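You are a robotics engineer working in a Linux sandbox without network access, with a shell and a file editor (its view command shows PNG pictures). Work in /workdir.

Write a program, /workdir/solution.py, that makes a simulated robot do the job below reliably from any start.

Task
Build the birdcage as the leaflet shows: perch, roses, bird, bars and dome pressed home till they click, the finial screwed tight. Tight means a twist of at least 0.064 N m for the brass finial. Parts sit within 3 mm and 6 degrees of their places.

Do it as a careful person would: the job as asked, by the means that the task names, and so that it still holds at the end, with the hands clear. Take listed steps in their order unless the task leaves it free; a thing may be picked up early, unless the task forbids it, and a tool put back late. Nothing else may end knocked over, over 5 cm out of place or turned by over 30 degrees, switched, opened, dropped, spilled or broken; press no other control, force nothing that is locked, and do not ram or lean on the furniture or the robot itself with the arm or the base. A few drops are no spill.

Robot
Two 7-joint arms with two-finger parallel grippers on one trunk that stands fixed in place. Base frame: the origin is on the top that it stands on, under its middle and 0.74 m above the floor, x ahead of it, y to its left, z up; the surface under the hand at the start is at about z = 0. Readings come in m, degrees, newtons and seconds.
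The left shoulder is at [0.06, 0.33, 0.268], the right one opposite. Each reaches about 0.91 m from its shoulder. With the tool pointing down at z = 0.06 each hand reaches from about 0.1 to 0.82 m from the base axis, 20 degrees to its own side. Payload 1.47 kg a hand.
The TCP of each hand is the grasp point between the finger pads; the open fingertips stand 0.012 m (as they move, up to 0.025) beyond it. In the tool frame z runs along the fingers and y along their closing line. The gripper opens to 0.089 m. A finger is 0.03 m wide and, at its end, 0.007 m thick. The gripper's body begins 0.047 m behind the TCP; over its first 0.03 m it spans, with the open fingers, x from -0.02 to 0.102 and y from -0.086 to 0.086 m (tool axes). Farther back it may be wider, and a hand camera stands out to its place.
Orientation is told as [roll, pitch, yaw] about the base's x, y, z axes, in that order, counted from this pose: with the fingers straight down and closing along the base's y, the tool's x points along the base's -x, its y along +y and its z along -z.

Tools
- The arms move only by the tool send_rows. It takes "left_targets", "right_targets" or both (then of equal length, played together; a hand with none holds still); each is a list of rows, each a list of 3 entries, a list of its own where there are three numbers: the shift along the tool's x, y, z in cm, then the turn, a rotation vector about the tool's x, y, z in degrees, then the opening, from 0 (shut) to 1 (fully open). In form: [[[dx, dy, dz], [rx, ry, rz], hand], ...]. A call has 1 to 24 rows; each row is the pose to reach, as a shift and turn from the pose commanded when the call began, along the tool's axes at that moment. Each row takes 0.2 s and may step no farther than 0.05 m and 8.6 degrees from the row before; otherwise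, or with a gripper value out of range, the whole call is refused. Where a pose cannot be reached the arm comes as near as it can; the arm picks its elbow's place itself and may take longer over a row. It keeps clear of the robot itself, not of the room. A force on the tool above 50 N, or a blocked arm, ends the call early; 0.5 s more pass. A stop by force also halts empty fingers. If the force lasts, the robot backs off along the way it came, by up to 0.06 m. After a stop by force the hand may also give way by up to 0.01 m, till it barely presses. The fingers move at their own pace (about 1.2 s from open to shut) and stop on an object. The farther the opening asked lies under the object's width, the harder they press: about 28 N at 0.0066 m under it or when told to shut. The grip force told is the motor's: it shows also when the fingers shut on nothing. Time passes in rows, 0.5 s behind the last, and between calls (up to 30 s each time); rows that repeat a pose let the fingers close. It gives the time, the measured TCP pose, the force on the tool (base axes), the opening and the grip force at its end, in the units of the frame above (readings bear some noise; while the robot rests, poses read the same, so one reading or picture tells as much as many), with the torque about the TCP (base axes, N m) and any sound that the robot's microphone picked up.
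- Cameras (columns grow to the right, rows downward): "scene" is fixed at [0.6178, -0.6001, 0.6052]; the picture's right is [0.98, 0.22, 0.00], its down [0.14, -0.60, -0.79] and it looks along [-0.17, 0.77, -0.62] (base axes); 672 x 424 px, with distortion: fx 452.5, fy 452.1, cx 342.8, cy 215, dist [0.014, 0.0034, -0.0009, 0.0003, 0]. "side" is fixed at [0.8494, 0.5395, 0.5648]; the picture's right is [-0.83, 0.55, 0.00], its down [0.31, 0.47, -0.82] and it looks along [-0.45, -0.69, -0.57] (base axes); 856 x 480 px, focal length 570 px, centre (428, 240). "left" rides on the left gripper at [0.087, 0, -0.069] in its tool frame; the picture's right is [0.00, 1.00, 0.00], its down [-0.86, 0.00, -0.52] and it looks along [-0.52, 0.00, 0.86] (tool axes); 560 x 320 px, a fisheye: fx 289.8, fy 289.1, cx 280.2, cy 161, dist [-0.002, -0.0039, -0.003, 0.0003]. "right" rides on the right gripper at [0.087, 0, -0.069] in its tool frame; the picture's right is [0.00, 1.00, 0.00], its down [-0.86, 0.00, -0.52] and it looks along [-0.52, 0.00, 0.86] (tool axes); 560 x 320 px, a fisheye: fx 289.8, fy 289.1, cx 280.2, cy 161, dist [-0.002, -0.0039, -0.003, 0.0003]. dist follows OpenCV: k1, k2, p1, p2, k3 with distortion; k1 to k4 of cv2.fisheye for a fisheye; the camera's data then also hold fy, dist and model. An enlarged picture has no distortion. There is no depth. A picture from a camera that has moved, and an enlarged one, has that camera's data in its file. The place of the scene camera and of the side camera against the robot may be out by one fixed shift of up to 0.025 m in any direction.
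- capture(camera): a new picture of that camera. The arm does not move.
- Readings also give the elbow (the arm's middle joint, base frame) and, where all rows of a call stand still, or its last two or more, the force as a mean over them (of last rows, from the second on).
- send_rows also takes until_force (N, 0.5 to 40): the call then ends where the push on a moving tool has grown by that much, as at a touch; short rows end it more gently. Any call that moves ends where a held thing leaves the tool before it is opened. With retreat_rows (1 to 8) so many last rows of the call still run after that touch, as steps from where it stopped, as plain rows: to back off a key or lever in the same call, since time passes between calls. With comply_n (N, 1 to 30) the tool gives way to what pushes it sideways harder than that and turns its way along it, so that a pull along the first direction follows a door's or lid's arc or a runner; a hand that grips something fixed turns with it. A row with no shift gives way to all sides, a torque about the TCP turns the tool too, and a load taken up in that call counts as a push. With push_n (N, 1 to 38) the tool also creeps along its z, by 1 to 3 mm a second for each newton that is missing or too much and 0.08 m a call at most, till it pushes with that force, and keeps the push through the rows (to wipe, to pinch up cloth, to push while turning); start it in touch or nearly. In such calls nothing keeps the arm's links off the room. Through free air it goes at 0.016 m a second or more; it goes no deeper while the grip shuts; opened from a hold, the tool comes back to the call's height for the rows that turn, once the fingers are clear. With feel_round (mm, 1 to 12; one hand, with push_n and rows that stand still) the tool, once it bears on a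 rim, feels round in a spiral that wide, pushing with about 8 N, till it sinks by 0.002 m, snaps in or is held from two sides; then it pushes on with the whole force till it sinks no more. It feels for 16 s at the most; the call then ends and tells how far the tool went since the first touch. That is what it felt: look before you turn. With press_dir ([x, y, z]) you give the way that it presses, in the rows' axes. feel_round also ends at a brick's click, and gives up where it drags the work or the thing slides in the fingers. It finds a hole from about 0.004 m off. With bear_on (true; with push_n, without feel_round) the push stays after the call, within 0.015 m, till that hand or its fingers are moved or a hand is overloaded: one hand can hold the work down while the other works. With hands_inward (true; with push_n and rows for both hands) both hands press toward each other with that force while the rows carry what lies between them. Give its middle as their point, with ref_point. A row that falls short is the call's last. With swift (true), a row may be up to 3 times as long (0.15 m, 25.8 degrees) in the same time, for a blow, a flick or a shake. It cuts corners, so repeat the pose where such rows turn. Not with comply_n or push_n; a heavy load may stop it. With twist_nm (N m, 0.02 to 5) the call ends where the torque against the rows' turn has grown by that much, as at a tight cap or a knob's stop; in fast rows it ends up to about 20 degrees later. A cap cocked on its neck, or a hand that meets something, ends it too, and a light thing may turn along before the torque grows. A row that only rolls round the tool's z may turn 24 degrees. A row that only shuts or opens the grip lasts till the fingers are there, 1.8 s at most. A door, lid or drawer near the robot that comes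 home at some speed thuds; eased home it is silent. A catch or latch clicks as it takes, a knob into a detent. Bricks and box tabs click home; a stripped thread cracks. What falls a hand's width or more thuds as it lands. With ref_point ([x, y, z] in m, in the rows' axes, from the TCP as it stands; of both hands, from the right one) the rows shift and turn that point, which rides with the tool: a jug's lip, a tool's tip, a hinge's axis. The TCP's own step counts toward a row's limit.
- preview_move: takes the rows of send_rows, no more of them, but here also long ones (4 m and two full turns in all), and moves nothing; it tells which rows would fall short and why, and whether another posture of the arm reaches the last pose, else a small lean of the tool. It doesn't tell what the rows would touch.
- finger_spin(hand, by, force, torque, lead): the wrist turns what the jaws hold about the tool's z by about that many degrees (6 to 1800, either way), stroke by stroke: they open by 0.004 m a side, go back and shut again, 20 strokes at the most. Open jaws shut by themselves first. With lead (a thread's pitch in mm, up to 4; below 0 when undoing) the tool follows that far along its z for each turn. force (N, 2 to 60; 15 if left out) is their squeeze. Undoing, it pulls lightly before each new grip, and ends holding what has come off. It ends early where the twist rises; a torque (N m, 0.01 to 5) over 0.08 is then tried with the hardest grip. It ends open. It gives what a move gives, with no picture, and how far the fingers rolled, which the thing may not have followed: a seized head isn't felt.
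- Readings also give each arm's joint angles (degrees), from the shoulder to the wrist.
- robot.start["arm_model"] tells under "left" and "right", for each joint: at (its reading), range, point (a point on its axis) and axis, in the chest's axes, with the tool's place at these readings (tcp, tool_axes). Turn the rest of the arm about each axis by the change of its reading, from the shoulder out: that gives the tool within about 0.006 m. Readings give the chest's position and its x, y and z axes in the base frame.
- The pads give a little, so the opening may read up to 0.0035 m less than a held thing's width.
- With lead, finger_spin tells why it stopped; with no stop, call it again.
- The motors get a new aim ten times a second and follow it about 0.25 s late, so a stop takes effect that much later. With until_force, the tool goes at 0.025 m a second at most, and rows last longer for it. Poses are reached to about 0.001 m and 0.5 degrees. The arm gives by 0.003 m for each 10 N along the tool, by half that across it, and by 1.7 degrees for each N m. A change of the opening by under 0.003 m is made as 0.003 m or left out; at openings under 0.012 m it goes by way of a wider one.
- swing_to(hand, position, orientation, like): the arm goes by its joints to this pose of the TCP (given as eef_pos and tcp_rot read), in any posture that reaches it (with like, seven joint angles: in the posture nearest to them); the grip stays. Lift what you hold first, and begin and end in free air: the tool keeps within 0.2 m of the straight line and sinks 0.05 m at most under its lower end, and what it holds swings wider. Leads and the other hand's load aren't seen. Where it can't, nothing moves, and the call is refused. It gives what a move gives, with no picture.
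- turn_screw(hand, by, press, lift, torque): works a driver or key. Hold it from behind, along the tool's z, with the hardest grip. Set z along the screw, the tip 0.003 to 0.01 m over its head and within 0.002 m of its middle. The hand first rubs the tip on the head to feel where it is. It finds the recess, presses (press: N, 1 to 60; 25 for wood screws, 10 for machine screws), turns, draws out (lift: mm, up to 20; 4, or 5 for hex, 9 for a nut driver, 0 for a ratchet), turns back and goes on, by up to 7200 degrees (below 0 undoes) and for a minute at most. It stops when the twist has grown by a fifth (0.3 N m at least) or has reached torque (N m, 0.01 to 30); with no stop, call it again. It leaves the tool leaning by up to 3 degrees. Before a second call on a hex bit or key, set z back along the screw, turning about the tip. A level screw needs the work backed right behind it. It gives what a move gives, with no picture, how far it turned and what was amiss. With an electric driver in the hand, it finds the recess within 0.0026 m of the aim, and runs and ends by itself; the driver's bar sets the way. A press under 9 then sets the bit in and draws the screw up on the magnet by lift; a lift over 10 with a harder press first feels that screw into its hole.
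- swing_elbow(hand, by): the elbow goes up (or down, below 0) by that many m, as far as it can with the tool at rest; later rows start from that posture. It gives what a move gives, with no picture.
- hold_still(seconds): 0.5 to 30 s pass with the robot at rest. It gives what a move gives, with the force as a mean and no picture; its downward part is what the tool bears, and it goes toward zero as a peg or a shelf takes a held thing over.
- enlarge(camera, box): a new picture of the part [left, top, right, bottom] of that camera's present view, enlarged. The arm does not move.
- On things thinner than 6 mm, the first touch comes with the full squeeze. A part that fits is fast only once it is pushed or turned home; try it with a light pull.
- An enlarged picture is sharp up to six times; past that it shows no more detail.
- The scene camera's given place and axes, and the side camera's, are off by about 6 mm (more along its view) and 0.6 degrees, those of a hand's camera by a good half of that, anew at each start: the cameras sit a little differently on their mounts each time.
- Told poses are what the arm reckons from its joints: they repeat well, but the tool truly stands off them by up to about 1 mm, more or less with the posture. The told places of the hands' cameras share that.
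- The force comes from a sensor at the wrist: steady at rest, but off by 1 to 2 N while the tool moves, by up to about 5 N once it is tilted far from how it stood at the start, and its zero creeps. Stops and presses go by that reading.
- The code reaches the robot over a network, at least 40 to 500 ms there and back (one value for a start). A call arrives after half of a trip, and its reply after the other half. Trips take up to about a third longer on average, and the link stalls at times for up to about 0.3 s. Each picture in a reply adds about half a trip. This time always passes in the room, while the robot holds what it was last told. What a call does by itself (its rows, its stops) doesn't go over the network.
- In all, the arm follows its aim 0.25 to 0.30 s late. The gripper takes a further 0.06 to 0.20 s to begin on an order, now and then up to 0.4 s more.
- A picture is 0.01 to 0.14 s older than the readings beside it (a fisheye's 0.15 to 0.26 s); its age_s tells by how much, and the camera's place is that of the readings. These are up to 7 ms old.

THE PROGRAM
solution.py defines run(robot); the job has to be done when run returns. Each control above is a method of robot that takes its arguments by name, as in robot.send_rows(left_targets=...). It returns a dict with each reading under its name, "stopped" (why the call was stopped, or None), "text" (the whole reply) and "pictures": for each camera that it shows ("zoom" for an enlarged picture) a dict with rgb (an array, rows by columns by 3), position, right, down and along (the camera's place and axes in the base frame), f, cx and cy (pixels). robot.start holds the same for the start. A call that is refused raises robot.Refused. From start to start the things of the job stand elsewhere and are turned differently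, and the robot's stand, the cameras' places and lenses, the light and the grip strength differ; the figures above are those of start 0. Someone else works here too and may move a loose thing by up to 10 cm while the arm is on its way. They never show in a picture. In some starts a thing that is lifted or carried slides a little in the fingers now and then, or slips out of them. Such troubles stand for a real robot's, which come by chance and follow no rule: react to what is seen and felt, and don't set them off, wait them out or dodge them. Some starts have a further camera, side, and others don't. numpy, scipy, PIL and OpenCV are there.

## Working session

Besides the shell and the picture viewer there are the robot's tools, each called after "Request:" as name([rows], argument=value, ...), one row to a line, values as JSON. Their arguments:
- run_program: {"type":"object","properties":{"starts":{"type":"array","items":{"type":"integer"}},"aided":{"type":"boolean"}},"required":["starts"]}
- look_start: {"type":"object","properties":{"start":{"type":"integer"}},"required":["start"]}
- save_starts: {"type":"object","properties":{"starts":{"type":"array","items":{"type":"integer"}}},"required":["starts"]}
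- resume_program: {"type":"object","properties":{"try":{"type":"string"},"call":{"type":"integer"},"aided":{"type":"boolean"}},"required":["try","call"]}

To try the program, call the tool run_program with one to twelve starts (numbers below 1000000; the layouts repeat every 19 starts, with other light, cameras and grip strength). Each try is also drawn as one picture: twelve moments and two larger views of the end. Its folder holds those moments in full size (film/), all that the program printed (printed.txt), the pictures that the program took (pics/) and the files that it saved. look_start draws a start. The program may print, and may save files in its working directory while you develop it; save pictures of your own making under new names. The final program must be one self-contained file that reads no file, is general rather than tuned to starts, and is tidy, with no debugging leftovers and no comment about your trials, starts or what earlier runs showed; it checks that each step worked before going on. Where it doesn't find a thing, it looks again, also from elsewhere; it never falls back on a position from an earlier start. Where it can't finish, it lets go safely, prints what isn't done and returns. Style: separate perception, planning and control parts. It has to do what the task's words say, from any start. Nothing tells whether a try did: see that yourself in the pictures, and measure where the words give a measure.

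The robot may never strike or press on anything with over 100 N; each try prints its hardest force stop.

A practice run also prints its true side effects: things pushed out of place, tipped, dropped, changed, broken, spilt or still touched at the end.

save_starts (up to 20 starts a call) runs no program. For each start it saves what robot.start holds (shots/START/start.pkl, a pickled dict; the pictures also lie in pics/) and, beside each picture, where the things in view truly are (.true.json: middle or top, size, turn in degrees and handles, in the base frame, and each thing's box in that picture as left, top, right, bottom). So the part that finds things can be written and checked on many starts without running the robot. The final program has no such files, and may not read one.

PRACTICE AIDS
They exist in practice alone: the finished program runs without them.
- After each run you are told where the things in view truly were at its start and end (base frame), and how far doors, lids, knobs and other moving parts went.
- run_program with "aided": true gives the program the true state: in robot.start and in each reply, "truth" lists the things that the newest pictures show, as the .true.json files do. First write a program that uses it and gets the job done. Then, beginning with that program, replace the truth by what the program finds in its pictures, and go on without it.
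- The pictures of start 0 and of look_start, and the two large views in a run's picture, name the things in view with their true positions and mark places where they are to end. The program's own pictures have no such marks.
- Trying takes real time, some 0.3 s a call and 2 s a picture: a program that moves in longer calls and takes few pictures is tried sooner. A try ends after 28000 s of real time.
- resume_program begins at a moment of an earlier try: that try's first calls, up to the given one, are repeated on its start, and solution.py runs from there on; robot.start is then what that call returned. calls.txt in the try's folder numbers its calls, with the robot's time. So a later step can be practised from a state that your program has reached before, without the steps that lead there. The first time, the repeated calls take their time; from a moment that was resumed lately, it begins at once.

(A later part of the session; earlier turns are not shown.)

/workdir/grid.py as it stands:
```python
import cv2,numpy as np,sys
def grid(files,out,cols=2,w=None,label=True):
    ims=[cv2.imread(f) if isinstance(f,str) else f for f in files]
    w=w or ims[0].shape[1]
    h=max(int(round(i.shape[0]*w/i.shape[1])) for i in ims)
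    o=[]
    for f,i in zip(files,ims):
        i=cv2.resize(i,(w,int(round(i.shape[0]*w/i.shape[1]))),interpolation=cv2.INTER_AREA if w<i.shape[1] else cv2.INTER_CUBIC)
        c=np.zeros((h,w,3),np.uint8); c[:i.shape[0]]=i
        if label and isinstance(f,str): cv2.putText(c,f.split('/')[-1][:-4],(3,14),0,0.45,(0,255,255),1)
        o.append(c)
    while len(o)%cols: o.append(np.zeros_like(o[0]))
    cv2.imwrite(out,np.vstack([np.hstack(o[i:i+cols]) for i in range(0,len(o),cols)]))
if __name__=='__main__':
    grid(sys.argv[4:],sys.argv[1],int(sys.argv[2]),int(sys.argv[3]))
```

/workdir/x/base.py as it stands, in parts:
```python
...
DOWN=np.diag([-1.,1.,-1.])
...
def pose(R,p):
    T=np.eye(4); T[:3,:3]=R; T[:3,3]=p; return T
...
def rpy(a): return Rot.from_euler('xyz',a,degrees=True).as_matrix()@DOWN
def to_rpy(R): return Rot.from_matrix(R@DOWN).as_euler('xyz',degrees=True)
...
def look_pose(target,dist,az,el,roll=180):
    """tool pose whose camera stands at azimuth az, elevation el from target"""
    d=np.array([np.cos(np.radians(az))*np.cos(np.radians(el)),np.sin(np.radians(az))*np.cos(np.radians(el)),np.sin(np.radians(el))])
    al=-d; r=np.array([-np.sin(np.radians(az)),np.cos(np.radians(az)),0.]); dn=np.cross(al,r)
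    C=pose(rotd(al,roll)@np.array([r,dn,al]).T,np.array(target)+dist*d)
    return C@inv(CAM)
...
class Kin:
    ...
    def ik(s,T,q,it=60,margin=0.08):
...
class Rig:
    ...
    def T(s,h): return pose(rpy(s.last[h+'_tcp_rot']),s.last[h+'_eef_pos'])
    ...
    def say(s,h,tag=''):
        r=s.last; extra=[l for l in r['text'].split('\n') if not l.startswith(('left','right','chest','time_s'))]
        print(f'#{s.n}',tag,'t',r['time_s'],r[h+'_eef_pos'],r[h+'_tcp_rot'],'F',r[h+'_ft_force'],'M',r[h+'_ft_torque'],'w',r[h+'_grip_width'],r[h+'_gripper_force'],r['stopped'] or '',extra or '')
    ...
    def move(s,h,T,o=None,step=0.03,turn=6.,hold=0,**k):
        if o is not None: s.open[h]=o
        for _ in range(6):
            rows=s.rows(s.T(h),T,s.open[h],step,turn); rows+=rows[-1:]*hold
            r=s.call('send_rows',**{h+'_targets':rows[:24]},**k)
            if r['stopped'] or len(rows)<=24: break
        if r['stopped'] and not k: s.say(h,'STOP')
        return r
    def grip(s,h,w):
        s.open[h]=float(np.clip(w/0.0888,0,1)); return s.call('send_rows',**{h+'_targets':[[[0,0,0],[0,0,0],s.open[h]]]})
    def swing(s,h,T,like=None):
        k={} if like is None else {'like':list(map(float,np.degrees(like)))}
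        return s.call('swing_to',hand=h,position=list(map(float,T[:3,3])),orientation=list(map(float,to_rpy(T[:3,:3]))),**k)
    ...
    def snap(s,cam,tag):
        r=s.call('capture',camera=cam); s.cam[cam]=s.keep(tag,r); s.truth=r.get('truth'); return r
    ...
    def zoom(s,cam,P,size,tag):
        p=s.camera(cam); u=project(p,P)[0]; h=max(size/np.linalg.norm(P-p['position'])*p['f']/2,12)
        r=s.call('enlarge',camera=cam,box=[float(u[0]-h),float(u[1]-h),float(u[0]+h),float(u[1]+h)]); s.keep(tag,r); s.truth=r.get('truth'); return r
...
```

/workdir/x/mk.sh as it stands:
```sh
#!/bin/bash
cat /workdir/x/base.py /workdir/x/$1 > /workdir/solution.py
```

```bash
cd /workdir; R=runs/003_start4; cut -c1-260 $R/printed.txt | head -50; ls $R; python3 grid.py v/a.png 3 560 $R/bird[0-5].png $R/perch[024].png $R/rose[024].png
```

```text
<class 'list'>
#1  t 2.4 [0.3997, 0.3991, 0.3501] [0.0, 0.0, 0.0] F [0.0, 0.2, 0.2] M [-0.03, 0.01, 0.0] w 0.0887 0.0  
   want [0.4  0.4  0.35] [0. 0. 0.] [35.6, -32.6, -34.2, 120.5, -17.6, 87.5, -173.4]
#2  t 3.6 [0.4506, -0.0498, 0.2496] [-0.1, 0.1, 0.0] F [0.1, -0.1, -0.1] M [0.02, 0.0, 0.02] w 0.0887 0.0  
   want [ 0.45 -0.05  0.25] [0. 0. 0.] [57.2, 1.6, -21.8, 111.6, 0.6, 67.1, -144.7]
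#3  t 4.8 [0.3911, 0.0007, 0.1893] [0.2, 20.8, 0.0] F [-0.2, 0.3, 0.1] M [-0.02, -0.05, 0.01] w 0.0887 0.0  
   want [ 0.3912 -0.      0.1884] [ 0.     21.0974 -0.    ] [55.3, 15.0, -18.5, 104.3, 17.4, 79.1, -149.2]
#6  t 6.7 [0.5474, -0.0123, 0.1257] [0.0, 21.3, 0.2] F [0.1, -0.4, 0.4] M [0.08, -0.03, -0.02] w 0.0887 0.1  
   want [ 0.5483 -0.012   0.1264] [ 0.     21.0974 -0.    ] [40.6, 45.6, -18.8, 68.2, 22.0, 88.4, -160.0]
#10  t 8.8 [0.5066, -0.0124, 0.1087] [-0.1, -13.8, -0.2] F [0.3, 0.0, 0.1] M [0.01, 0.04, 0.02] w 0.0887 0.0  
   want [ 0.5058 -0.012   0.1091] [  0.     -13.9026  -0.    ] [67.2, 19.7, -30.7, 119.9, 2.2, 32.3, -142.6]
#12  t 10.4 [0.474, -0.0125, 0.0924] [0.0, -40.8, -0.1] F [0.2, -0.2, -0.5] M [0.03, -0.01, 0.01] w 0.0887 0.1  
   want [ 0.4743 -0.012   0.0923] [ -0.     -40.9026   0.    ] [110.4, 34.0, -69.5, 139.6, -27.5, -0.6, -99.7]
#16  t 12.9 [0.5057, 0.0076, 0.1157] [0.3, -14.1, -44.9] F [0.1, -0.3, -0.1] M [0.04, 0.03, 0.02] w 0.0887 0.0  
   want [0.5064 0.0066 0.1162] [  0.     -13.9026 -45.    ] [78.2, 29.7, -41.4, 106.6, 6.8, 49.1, -98.6]
#18  t 14.9 [0.5256, 0.0141, 0.1168] [0.0, -13.9, -90.0] F [0.5, 0.2, -0.2] M [-0.04, 0.08, 0.0] w 0.0887 0.0  
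   want [0.525  0.0142 0.1162] [ -0.     -13.9026 -90.    ] [74.3, 43.7, -46.4, 86.6, 19.9, 70.0, -63.6]
#22 STOP t 18.1 [0.5201, 0.0587, 0.1197] [0.6, -37.0, -89.9] F [0.0, -0.4, 0.2] M [0.07, 0.01, 0.03] w 0.0887 0.0 stopped in row 4 (right hand): the arm was blocked (upper arm on something outside); the commanded pose is now the measured one ['the right upper 
#22  t 18.1 [0.5201, 0.0587, 0.1197] [0.6, -37.0, -89.9] F [0.0, -0.4, 0.2] M [0.07, 0.01, 0.03] w 0.0887 0.0 stopped in row 4 (right hand): the arm was blocked (upper arm on something outside); the commanded pose is now the measured one ['the right upper arm 
   want [0.525  0.0555 0.1009] [ -0.     -38.9026 -90.    ] [64.2, 69.3, -43.0, 38.3, 10.8, 104.3, -53.0]
#24  t 20.0 [0.5005, -0.0002, 0.2201] [0.1, 0.1, -90.0] F [0.1, -0.6, -0.2] M [0.09, 0.01, 0.02] w 0.0887 0.1  ['hardest press of base, trunk or arm so far: 59 N', 'stops so far: 1']
   want [0.5  0.   0.22] [  0.   0. -90.] [78.6, 22.3, -49.3, 97.9, 18.1, 68.0, -65.4]
#25  t 22.5 [0.4492, 0.0002, 0.2198] [-0.1, 0.0, -160.2] F [0.0, -0.3, -0.5] M [0.06, -0.01, 0.01] w 0.0887 0.0  ['hardest press of base, trunk or arm so far: 59 N', 'stops so far: 1']
   want [0.45 0.   0.22] [   0.    0. -160.] [99.4, 17.5, -65.4, 108.0, 17.6, 65.5, 7.7]
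#26  t 23.9 [0.3454, 0.0505, 0.2259] [0.2, -18.9, -179.9] F [0.3, -0.8, -0.5] M [0.12, 0.05, -0.03] w 0.0887 0.0  ['hardest press of base, trunk or arm so far: 59 N', 'stops so far: 1']
   want [0.3452 0.05   0.2257] [  0.     -18.9026 180.    ] [99.4, 21.4, -61.6, 101.0, 29.8, 85.9, 30.0]
refused ('right', array([ 0.135, -0.15 ,  0.19 ]), 0.11, 'leaf08') 323.6765450980524 is not a number from 0 to 320
refused ('right', array([ 0.135, -0.05 ,  0.19 ]), 0.11, 'leaf09') 339.5109672280842 is not a number from 0 to 320
refused ('right', array([0.135, 0.05 , 0.19 ]), 0.11, 'leaf10') 346.2146660707474 is not a number from 0 to 320
refused ('right', array([0.135, 0.15 , 0.19 ]), 0.11, 'leaf11') 339.97548173233923 is not a number from 0 to 320
#36  t 27.9 [0.4997, -0.2004, 0.2498] [-0.1, 0.0, -179.0] F [0.0, -0.6, 0.0] M [0.11, 0.01, 0.0] w 0.0887 0.0  ['hardest press of base, trunk or arm so far: 59 N', 'stops so far: 1']
   want [ 0.5  -0.2   0.25] [   0.    0. -179.] [96.1, -12.8, -74.7, 116.3, -13.2, 67.7, 25.8]
#37  t 29.1 [0.457, -0.2051, 0.1461] [-0.1, 21.0, -180.0] F [-0.3, -0.1, -0.9] M [0.03, -0.06, 0.02] w 0.0887 0.1  ['hardest press of base, trunk or arm so far: 59 N', 'stops so far: 1']
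   want [ 0.4569 -0.205   0.146 ] [  0.      21.0974 180.    ] [70.6, -21.3, -53.8, 150.4, -49.0, 30.4, 56.1]
refused ('right', array([ 0.345, -0.215,  0.03 ]), 0.05, 'bar00') 330.9962656751327 is not a number from 0 to 320
refused ('right', array([ 0.345, -0.215,  0.125]), 0.05, 'bar01') 352.7895109387117 is not a number from 0 to 320
#39  t 31.5 [0.5456, -0.2053, 0.1014] [0.1, -33.8, 179.7] F [0.3, -0.1, -0.1] M [0.04, 0.03, -0.01] w 0.0887 0.0  ['hardest press of base, trunk or arm so far: 59 N', 'stops so far: 1']
   want [ 0.5456 -0.205   0.1008] [ -0.     -33.9026 180.    ] [157.5, -55.7, -126.3, 76.2, -26.8, 98.7, 32.3]
refused ('right', array([ 0.345, -0.215,  0.125]), 0.05, 'bar11') 324.33506808782454 is not a number from 0 to 320
#42  t 34.5 [0.5007, -0.2501, 0.3007] [0.1, -0.3, -178.6] F [-0.3, 0.0, -0.2] M [0.01, -0.05, 0.01] w 0.0887 0.0  ['hardest press of base, trunk or arm so far: 59 N', 'stops so far: 1']
   want [ 0.5  -0.25  0.3 ] [   0.    0. -179.] [87.0, -18.4, -67.5, 110.8, -17.4, 77.4, 23.2]
#43  t 37.1 [0.5494, 0.2516, 0.3011] [0.0, 0.0, 0.0] F [0.0, 0.4, 0.1] M [-0.05, 0.0, 0.0] w 0.0887 0.0  ['hardest press of base, trunk or arm so far: 59 N', 'stops so far: 1']
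   want [0.55 0.25 0.3 ] [0. 0. 0.] [49.0, 4.2, -41.5, 101.2, 2.8, 75.7, -173.0]
#44  t 40.9 [0.5506, 0.2491, 0.2988] [0.1, -0.1, 90.0] F [-0.1, -0.3, 0.1] M [0.03, -0.01, 0.0] w 0.0887 0.1  ['hardest press of base, trunk or arm so far: 59 N', 'stops so far: 1']
   want [0.55 0.25 0.3 ] [ 0.  0. 90.] [49.0, 4.7, -41.4, 100.9, 3.2, 75.6, -83.1]
#45  t 43.8 [0.5497, 0.2508, 0.3002] [0.1, -0.1, 170.0] F [0.1, -0.2, 0.0] M [0.03, 0.01, 0.0] w 0.0887 0.0  ['hardest press of base, trunk or arm so far: 59 N', 'stops so far: 1']
   want [0.55 0.25 0.3 ] [  0.   0. 170.] [49.4, 4.4, -41.9, 101.1, 3.1, 75.7, -3.2]
#46  t 45.5 [0.4457, 0.2043, 0.1853] [0.0, 21.3, 179.8] F [0.1, -0.2, 0.3] M [0.01, 0.02, 0.02] w 0.0887 0.1  ['hardest press of base, trunk or arm so far: 59 N', 'stops so far: 1']
   want [0.4453 0.205  0.1857] [  0.      21.0974 180.    ] [47.4, -23.4, -27.8, 151.3, -33.3, 33.5, 45.0]
#50 STOP t 48.6 [0.5608, 0.2015, 0.1197] [0.2, -41.3, 179.6] F [-0.3, 0.5, -1.0] M [-0.03, 0.05, 0.02] w 0.0887 0.0 stopped in row 9 (left hand): the arm was blocked (upper arm on something outside); the commanded pose is now the measured one ['the left upper 
a0.png
a1.png
bar10.png
bird0.png
bird1.png
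bird2.png
bird3.png
bird4.png
bird5.png
calls.txt
dome0.png
dome1.png
film
film.png
fin0.png
fin1.png
hub0.png
hub1.png
leaf00.png
leaf01.png
leaf02.png
leaf03.png
leaf04.png
leaf05.png
leaf06.png
leaf07.png
log.pkl
perch0.png
perch2.png
perch4.png
pics
plinth0.png
printed.txt
ring0.png
ring1.png
rose0.png
rose2.png
rose4.png
solution.py
```

View /workdir/v/a.png

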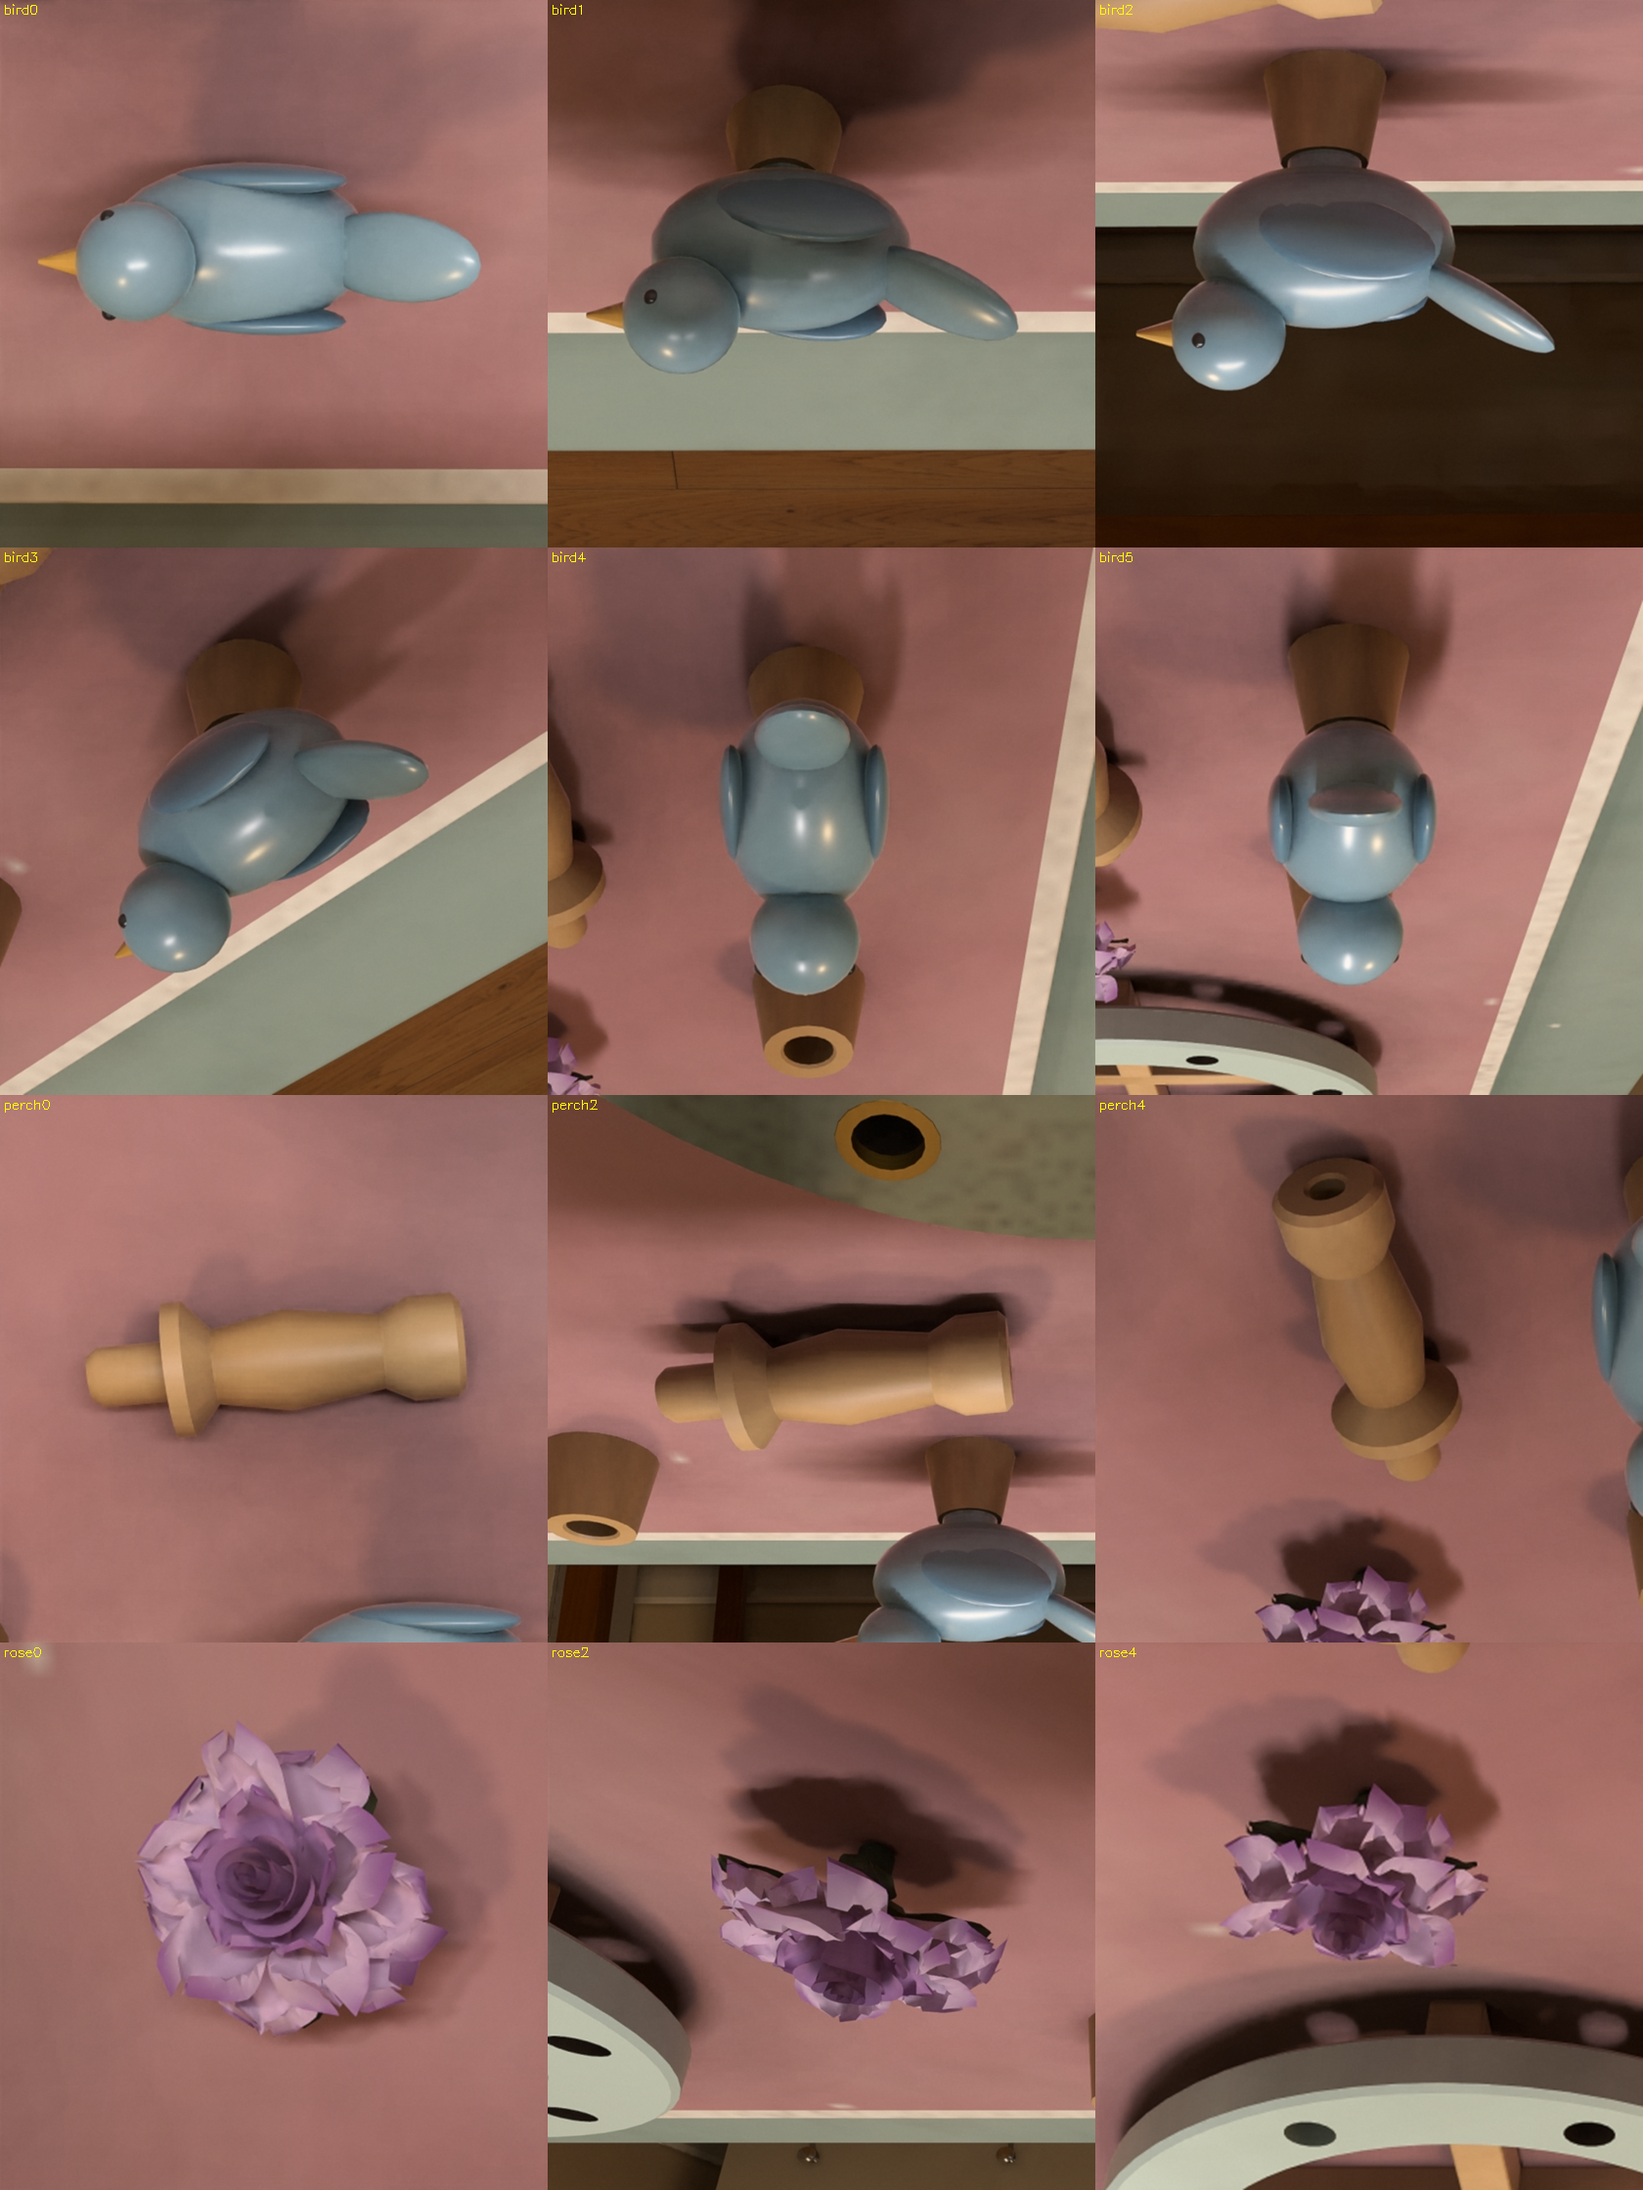

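View /workdir/runs/003_start4/film.png

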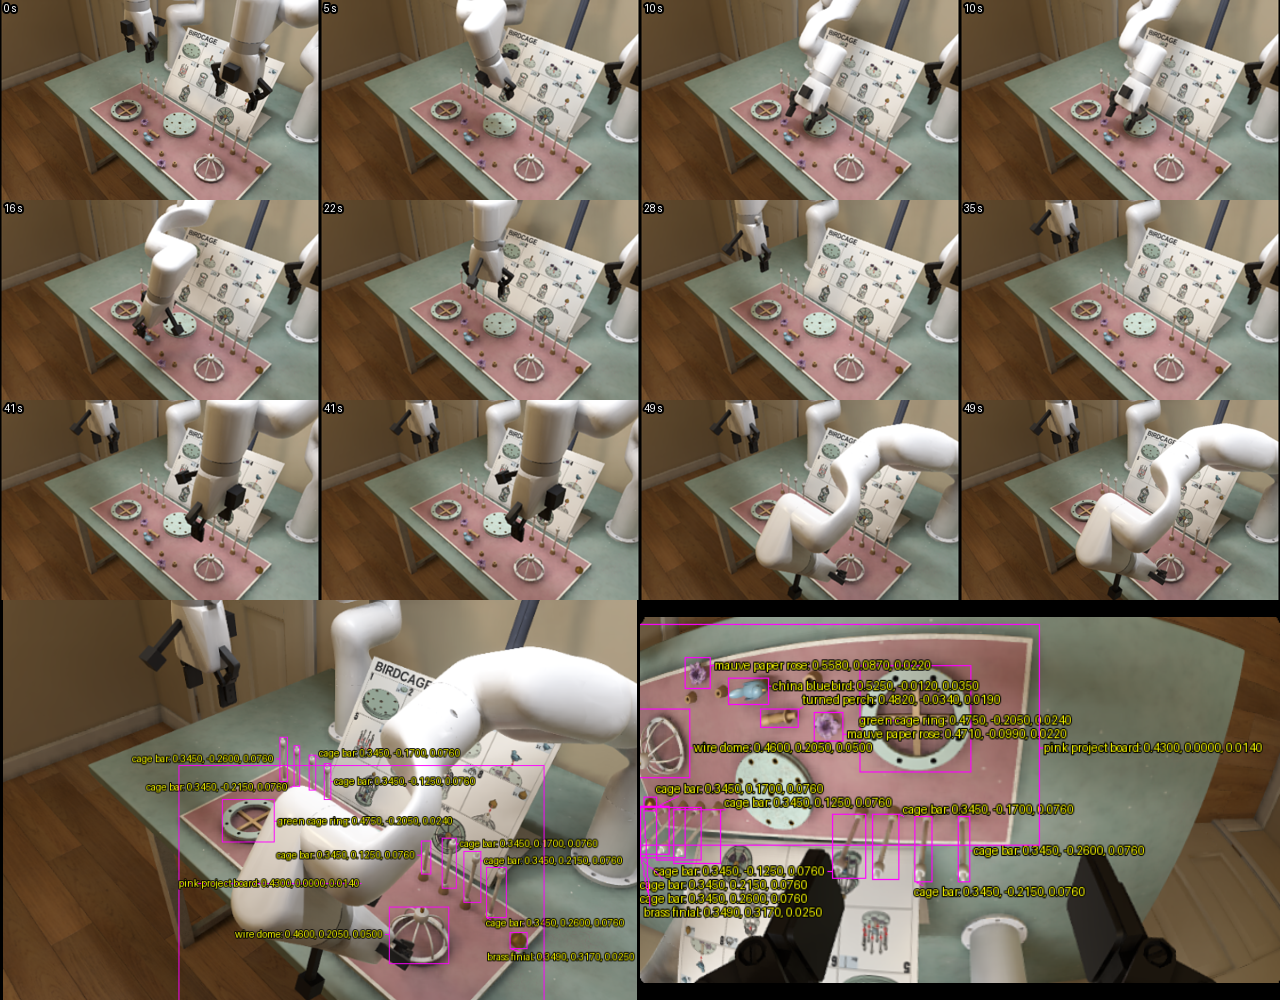

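```bash
cd /workdir; R=runs/003_start4; python3 - <<'E'
import cv2,sys
sys.path.insert(0,'.')
from grid import grid
R='runs/003_start4/'
grid([cv2.imread(R+f'{n}.png')[::-1,::-1] for n in ('leaf00','leaf02','leaf03','plinth0','ring0','ring1','dome0','dome1','hub1','bar10','fin0','fin1')],'v/a.png',4,480)
E
```

```text
(no output)
```

View /workdir/v/a.png

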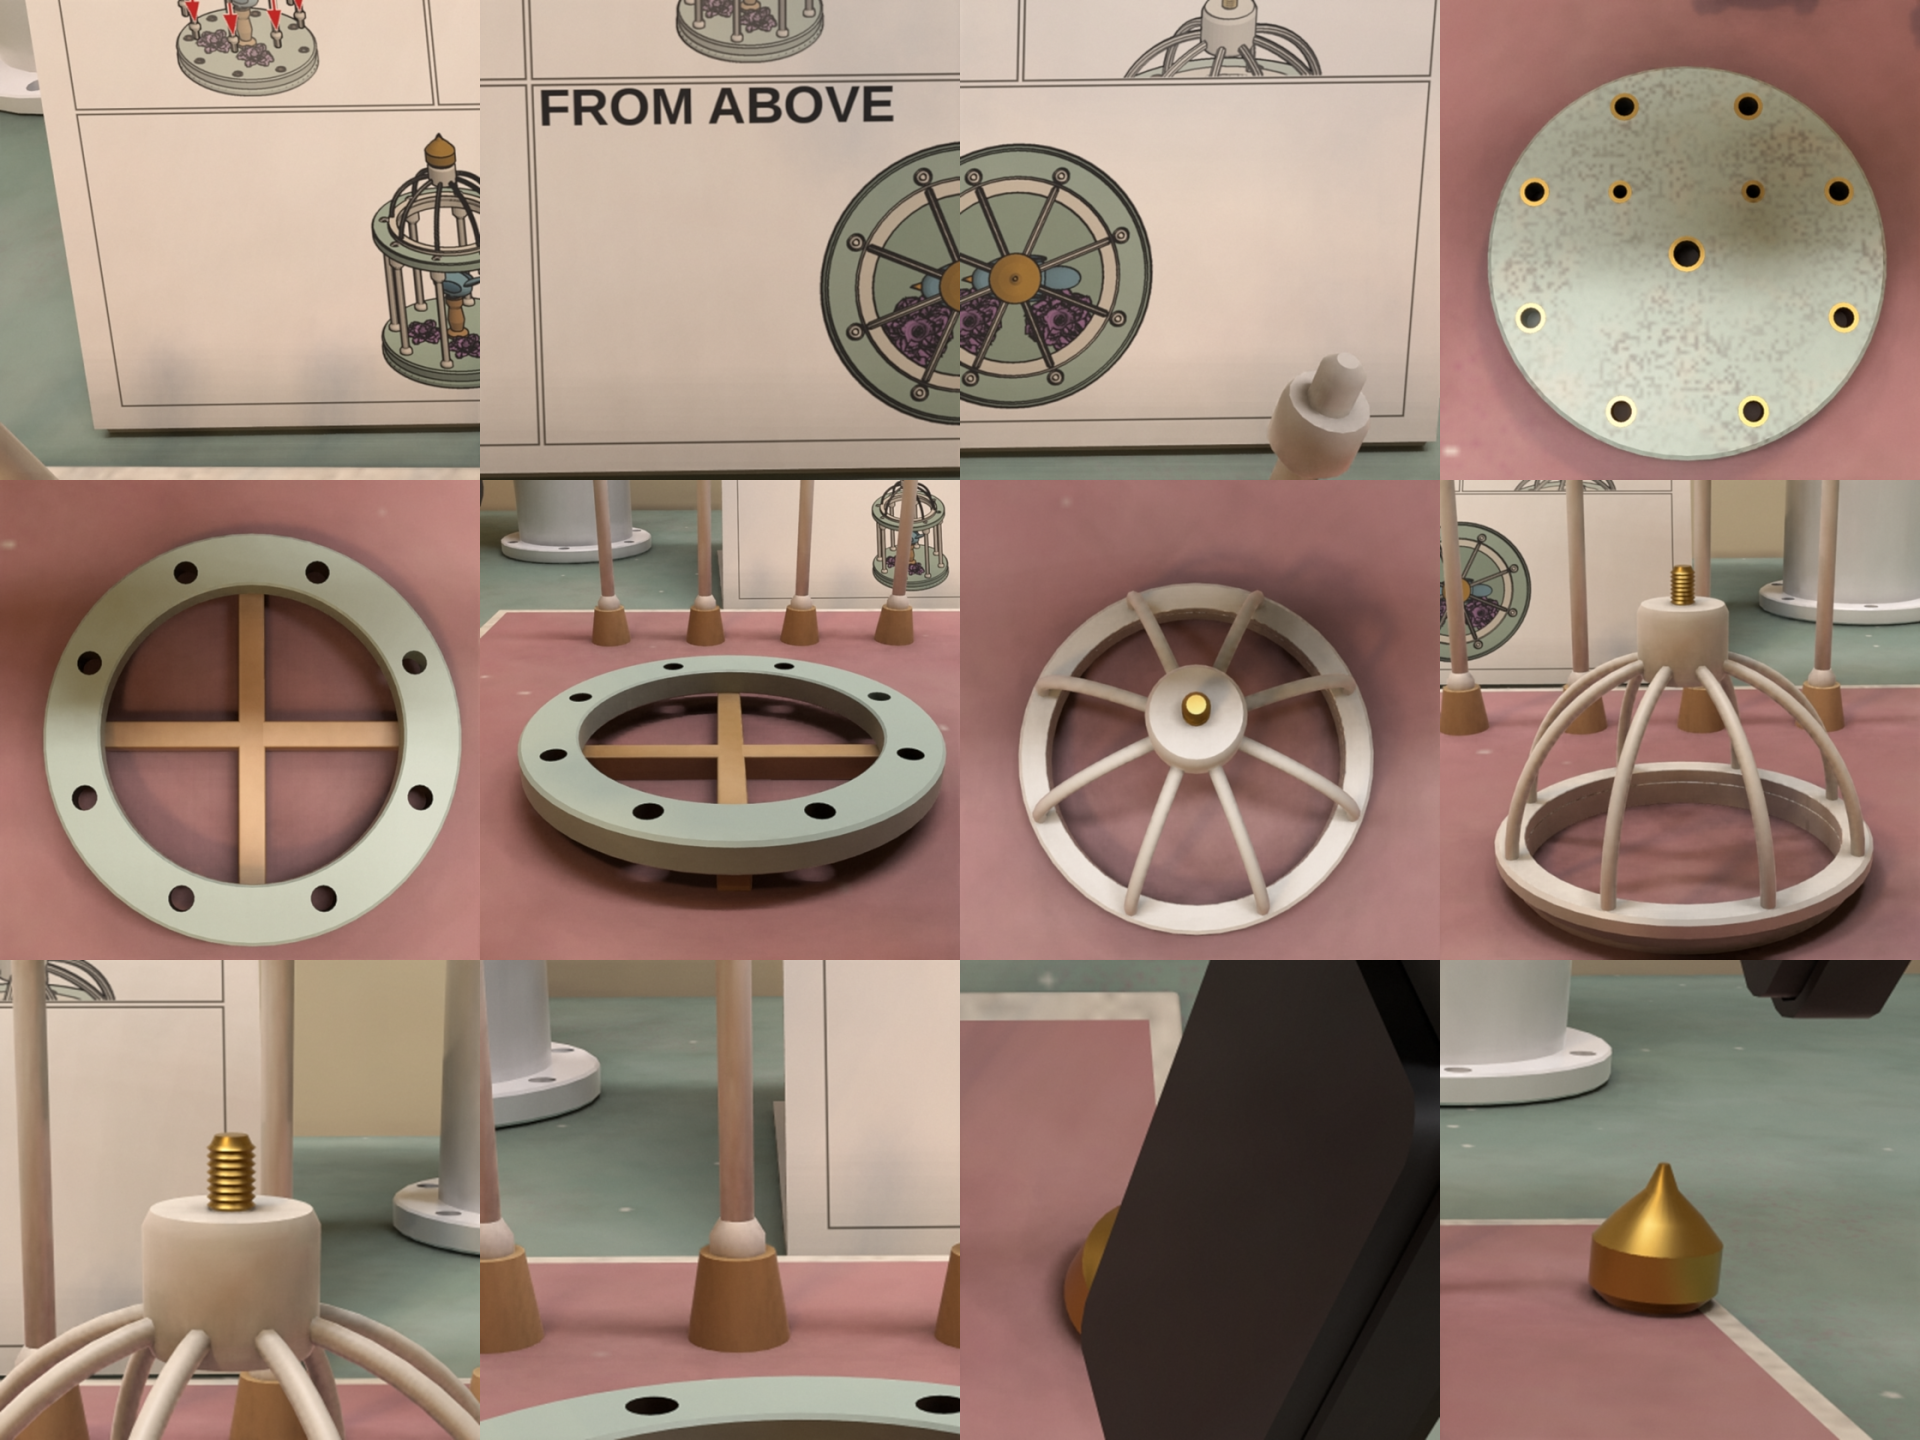

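```bash
cd /workdir/x; cat > e2.py <<'E'
def run(robot):
    g=Rig(robot)
    def go(h,T,o=None):
        g.move(h,T,o,step=0.04,turn=8); g.say(h); print('   want',T[:3,3],to_rpy(T[:3,:3]),g.last[h+'_joint angles'])
    def Z_(*a):
        try: g.zoom(*a)
        except robot.Refused as e: print('refused',a,e)
    go('left',pose(DOWN,[0.48,0.35,0.30]))
    go('right',pose(DOWN,[0.48,-0.22,0.22]))
    go('left',look_pose([0.48,-0.22,0.28],0.5,90,0))
    P=np.array([0.48,-0.22,0.30])
    g.snap('left','w0'); Z_('left',P,0.26,'g0'); g.snap('side','s0'); g.snap('scene','s1')
    go('right',pose(rpy([0,0,-90]),[0.48,-0.22,0.22])); Z_('left',P,0.26,'g1')
    g.grip('right',0.03); Z_('left',P,0.26,'g2')
    g.grip('right',0.0); g.say('right'); Z_('left',P,0.26,'g3'); Z_('left',P-[0,0,0.07],0.09,'g3b')
    go('right',pose(rpy([0,0,-179]),[0.48,-0.22,0.22])); Z_('left',P,0.26,'g4'); Z_('left',P-[0,0,0.07],0.09,'g4b')
    go('right',pose(rpy([0,0,-90]),[0.48,-0.22,0.22]))
    go('right',pose(rpy([0,0,0]),[0.48,-0.22,0.22]))
    go('right',pose(rpy([0,0,60]),[0.48,-0.22,0.22])); Z_('left',P,0.26,'g5');g.snap('side','s2'); g.snap('scene','s3')
    go('right',pose(rpy([0,0,0]),[0.48,-0.22,0.22]))
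    go('left',pose(DOWN,[0.48,0.35,0.30]))
    go('right',pose(DOWN,[0.5,-0.0,0.2]));g.snap('side','s4'); g.snap('scene','s5')
    go('right',pose(DOWN,[0.48,-0.35,0.30]))
    go('left',pose(DOWN,[0.5,-0.0,0.2]));g.snap('side','s6'); g.snap('scene','s7')
E
./mk.sh e2.py
```

```text
(no output)
```

Request:
run_program(starts=[13], aided=true)

```text
start 13: the program ran to its end; ended at 41 s after 32 calls; force stops 0; side effects: none; picture: runs/004_start13/film.png
truly, at the start (base frame, m): green cage ring middle [0.475, -0.205, 0.024], turned 90.0 degrees; turned perch middle [0.409, -0.091, 0.019], turned 162.0 degrees; china bluebird middle [0.547, -0.03, 0.021], turned -13.0 degrees; mauve paper rose middle [0.472, -0.107, 0.022], turned -126.0 degrees; mauve paper rose middle [0.299, 0.181, 0.022], turned -161.0 degrees; cage bar middle [0.345, -0.125, 0.076], turned 90.0 degrees; cage bar middle [0.345, -0.17, 0.076], turned 90.0 degrees; cage bar middle [0.345, -0.215, 0.076], turned 90.0 degrees; cage bar middle [0.345, -0.26, 0.076], turned 90.0 degrees; cage bar middle [0.345, 0.125, 0.076], turned 90.0 degrees; cage bar middle [0.345, 0.17, 0.076], turned 90.0 degrees; cage bar middle [0.345, 0.215, 0.076], turned 90.0 degrees; cage bar middle [0.345, 0.26, 0.076], turned 90.0 degrees; wire dome middle [0.43, 0.203, 0.05], turned -62.0 degrees; brass finial middle [0.266, 0.291, 0.014], turned -179.0 degrees; green cage plinth middle [0.38, 0.0, 0.02], turned 90.0 degrees
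truly, at the end (base frame, m): green cage ring middle [0.475, -0.205, 0.024], turned 90.0 degrees; turned perch middle [0.409, -0.091, 0.019], turned 162.0 degrees; china bluebird middle [0.547, -0.03, 0.021], turned -13.0 degrees; mauve paper rose middle [0.472, -0.107, 0.022], turned -126.0 degrees; mauve paper rose middle [0.299, 0.181, 0.022], turned -161.0 degrees; cage bar middle [0.345, -0.125, 0.076], turned 90.0 degrees; cage bar middle [0.345, -0.17, 0.076], turned 90.0 degrees; cage bar middle [0.345, -0.215, 0.076], turned 90.0 degrees; cage bar middle [0.345, -0.26, 0.076], turned 90.0 degrees; cage bar middle [0.345, 0.125, 0.076], turned 90.0 degrees; cage bar middle [0.345, 0.17, 0.076], turned 90.0 degrees; cage bar middle [0.345, 0.215, 0.076], turned 90.0 degrees; cage bar middle [0.345, 0.26, 0.076], turned 90.0 degrees; wire dome middle [0.43, 0.203, 0.05], turned -62.0 degrees; brass finial middle [0.266, 0.291, 0.014], turned -179.0 degrees; pink project board middle [0.43, 0.0, 0.014], turned 90.0 degrees
3.8 [0.48, -0.2201, 0.2197] [0.0, 0.1, 0.1] F [-0.4, -0.1, -0.2] M [0.01, -0.07, -0.01] w 0.0888 0.2  
   want [ 0.48 -0.22  0.22] [0. 0. 0.] [83.9, -15.1, -64.9, 124.6, -15.3, 62.9, -153.2]
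#3  t 7.2 [0.4788, 0.2316, 0.3139] [-14.4, -39.7, -52.1] F [0.7, 0.8, 0.6] M [-0.03, 0.1, -0.09] w 0.0888 0.1  
   want [0.48   0.176  0.3189] [ -0.     -58.9026 -90.    ] [117.1, -115.7, -43.2, 126.8, -72.7, 101.3, -175.3]
#8  t 10.8 [0.4801, -0.2196, 0.2197] [-0.1, -0.1, -90.3] F [0.1, 0.0, 0.0] M [0.0, 0.0, -0.01] w 0.0888 0.1  
   want [ 0.48 -0.22  0.22] [  0.   0. -90.] [69.8, -10.0, -52.6, 124.8, -9.1, 61.8, -67.7]
#12  t 14.1 [0.48, -0.2197, 0.2194] [-0.1, -0.1, -90.2] F [-0.1, 0.1, 0.0] M [-0.02, -0.02, 0.0] w 0.0 23.5  
#15  t 17.5 [0.4804, -0.2205, 0.2203] [0.0, 0.0, -179.0] F [0.0, -0.2, 0.3] M [0.03, 0.01, 0.0] w 0.0 22.8  
   want [ 0.48 -0.22  0.22] [   0.    0. -179.] [57.2, -8.2, -40.9, 125.0, -6.0, 61.4, 18.4]
#18  t 20.8 [0.4793, -0.2194, 0.2197] [0.0, -0.1, -89.7] F [0.0, 0.0, -0.1] M [0.0, 0.0, 0.0] w 0.0 22.6  
   want [ 0.48 -0.22  0.22] [  0.   0. -90.] [70.5, -10.6, -53.1, 125.1, -9.7, 61.6, -67.8]
#19  t 23.8 [0.4801, -0.2205, 0.2201] [0.2, -0.1, -0.2] F [-0.1, 0.1, 0.1] M [0.0, -0.02, -0.01] w 0.0 22.7  
   want [ 0.48 -0.22  0.22] [0. 0. 0.] [83.2, -15.4, -64.3, 124.8, -15.4, 62.7, -153.0]
#20  t 26.1 [0.4797, -0.219, 0.2206] [0.3, -0.2, 60.1] F [0.0, 0.0, 0.1] M [0.0, 0.01, -0.01] w 0.0 22.4  
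   want [ 0.48 -0.22  0.22] [ 0.  0. 60.] [120.5, -78.5, -65.4, 118.4, -67.2, 105.1, -175.4]
#24  t 28.7 [0.4805, -0.2204, 0.2197] [-0.3, -0.1, -0.4] F [0.2, -0.2, -0.3] M [0.03, 0.02, -0.01] w 0.0 22.5  
   want [ 0.48 -0.22  0.22] [0. 0. 0.] [116.6, -69.7, -68.8, 119.3, -62.1, 97.5, -118.1]
#25  t 32.1 [0.4798, 0.349, 0.299] [0.1, -0.4, 0.1] F [0.4, 0.3, 0.0] M [-0.04, 0.05, 0.0] w 0.0888 0.1  
   want [0.48 0.35 0.3 ] [0. 0. 0.] [107.6, -77.0, -55.1, 111.1, -63.2, 115.8, -130.9]
#26  t 33.9 [0.4996, 0.0, 0.2002] [-0.3, 0.0, -0.2] F [0.3, -0.6, -0.5] M [0.07, 0.03, 0.01] w 0.0 22.6  
   want [ 0.5 -0.   0.2] [0. 0. 0.] [157.4, -63.5, -85.4, 95.5, -63.3, 92.0, -105.4]
#29  t 36.8 [0.4817, -0.3513, 0.2982] [0.4, -0.1, 0.3] F [0.3, -0.4, 0.0] M [0.05, 0.05, 0.0] w 0.0 22.3  
   want [ 0.48 -0.35  0.3 ] [0. 0. 0.] [104.0, -72.0, -57.9, 111.2, -59.5, 110.7, -134.2]
#30  t 40.2 [0.5, 0.0019, 0.2004] [-0.1, 0.1, 0.1] F [-0.1, 0.2, 0.2] M [-0.03, -0.02, 0.0] w 0.0888 0.0  
   want [ 0.5 -0.   0.2] [0. 0. 0.] [157.7, -69.8, -80.5, 95.4, -68.7, 97.0, -103.8]
```

```bash
cd /workdir/x; cat >> base.py <<'E'
HOME={'left':np.radians([50,-10,-30,110,0,75,0]),'right':np.radians([50,-10,-30,110,0,75,0])}
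def best_ik(k,T,q0,ref=None):
    best=None
    for j7 in (-130,0,130):
      for j5 in (0,):
        q=np.radians([50,0,-25,100,j5,75,j7]); s=k.ik(T,q)
        if s is None: continue
        c=np.sum((s[:6]-q[:6])**2)+0.1*abs(s[6]-q0[6])
        if best is None or c<best[0]: best=(c,s)
    return None if best is None else best[1]
def fly(g,h,T):
    q=best_ik(g.kin[h],T,g.q(h)); 
    try: g.swing(h,T,q)
    except g.r.Refused as e: print('refused',e)
    g.say(h); print('   want',T[:3,3],to_rpy(T[:3,:3]),None if q is None else np.degrees(q).round(1),g.last[h+'_joint angles'])
E
cat > e2.py <<'E'
def run(robot):
    g=Rig(robot)
    def go(h,T,o=None):
        g.move(h,T,o,step=0.04,turn=8); g.say(h); print('   want',T[:3,3],to_rpy(T[:3,:3]),g.last[h+'_joint angles'])
    def Z_(*a):
        try: g.zoom(*a)
        except robot.Refused as e: print('refused',a,e)
    fly(g,'left',pose(rpy([0,0,90]),[0.48,0.35,0.30]))
    fly(g,'right',pose(DOWN,[0.48,-0.22,0.22]))
    fly(g,'left',look_pose([0.48,-0.22,0.28],0.5,90,0))
    P=np.array([0.48,-0.22,0.30])
    g.snap('left','w0'); Z_('left',P,0.26,'g0'); g.snap('side','s0'); g.snap('scene','s1')
    fly(g,'right',pose(rpy([0,0,-90]),[0.48,-0.22,0.22])); Z_('left',P,0.26,'g1')
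    g.grip('right',0.03); Z_('left',P,0.26,'g2')
    g.grip('right',0.0); g.say('right'); Z_('left',P,0.26,'g3'); Z_('left',P-[0,0,0.07],0.09,'g3b')
    fly(g,'right',pose(rpy([0,0,-180]),[0.48,-0.22,0.22])); Z_('left',P,0.26,'g4'); Z_('left',P-[0,0,0.07],0.09,'g4b')
    fly(g,'right',pose(rpy([0,0,90]),[0.48,-0.22,0.22])); Z_('left',P,0.26,'g5');g.snap('side','s2'); g.snap('scene','s3')
    fly(g,'left',pose(rpy([0,0,180]),[0.48,0.35,0.30]))
    fly(g,'right',pose(DOWN,[0.5,-0.0,0.2]));g.snap('side','s4'); g.snap('scene','s5')
    go('right',pose(DOWN,[0.5,-0.0,0.12]))
    go('right',pose(DOWN,[0.5,-0.0,0.2]))
    fly(g,'right',pose(DOWN,[0.48,-0.35,0.30]))
    fly(g,'left',pose(rpy([0,0,20]),[0.5,-0.0,0.2]));g.snap('side','s6'); g.snap('scene','s7')
    go('left',pose(rpy([0,0,20]),[0.5,-0.0,0.12]))
    go('left',pose(rpy([0,0,20]),[0.5,-0.0,0.2]))
    r=robot.preview_move(left_targets=[[[0,0,5],[0,0,0],1],[[-50,0,5],[0,0,0],1]]); print(r)
E
./mk.sh e2.py
```

```text
(no output)
```

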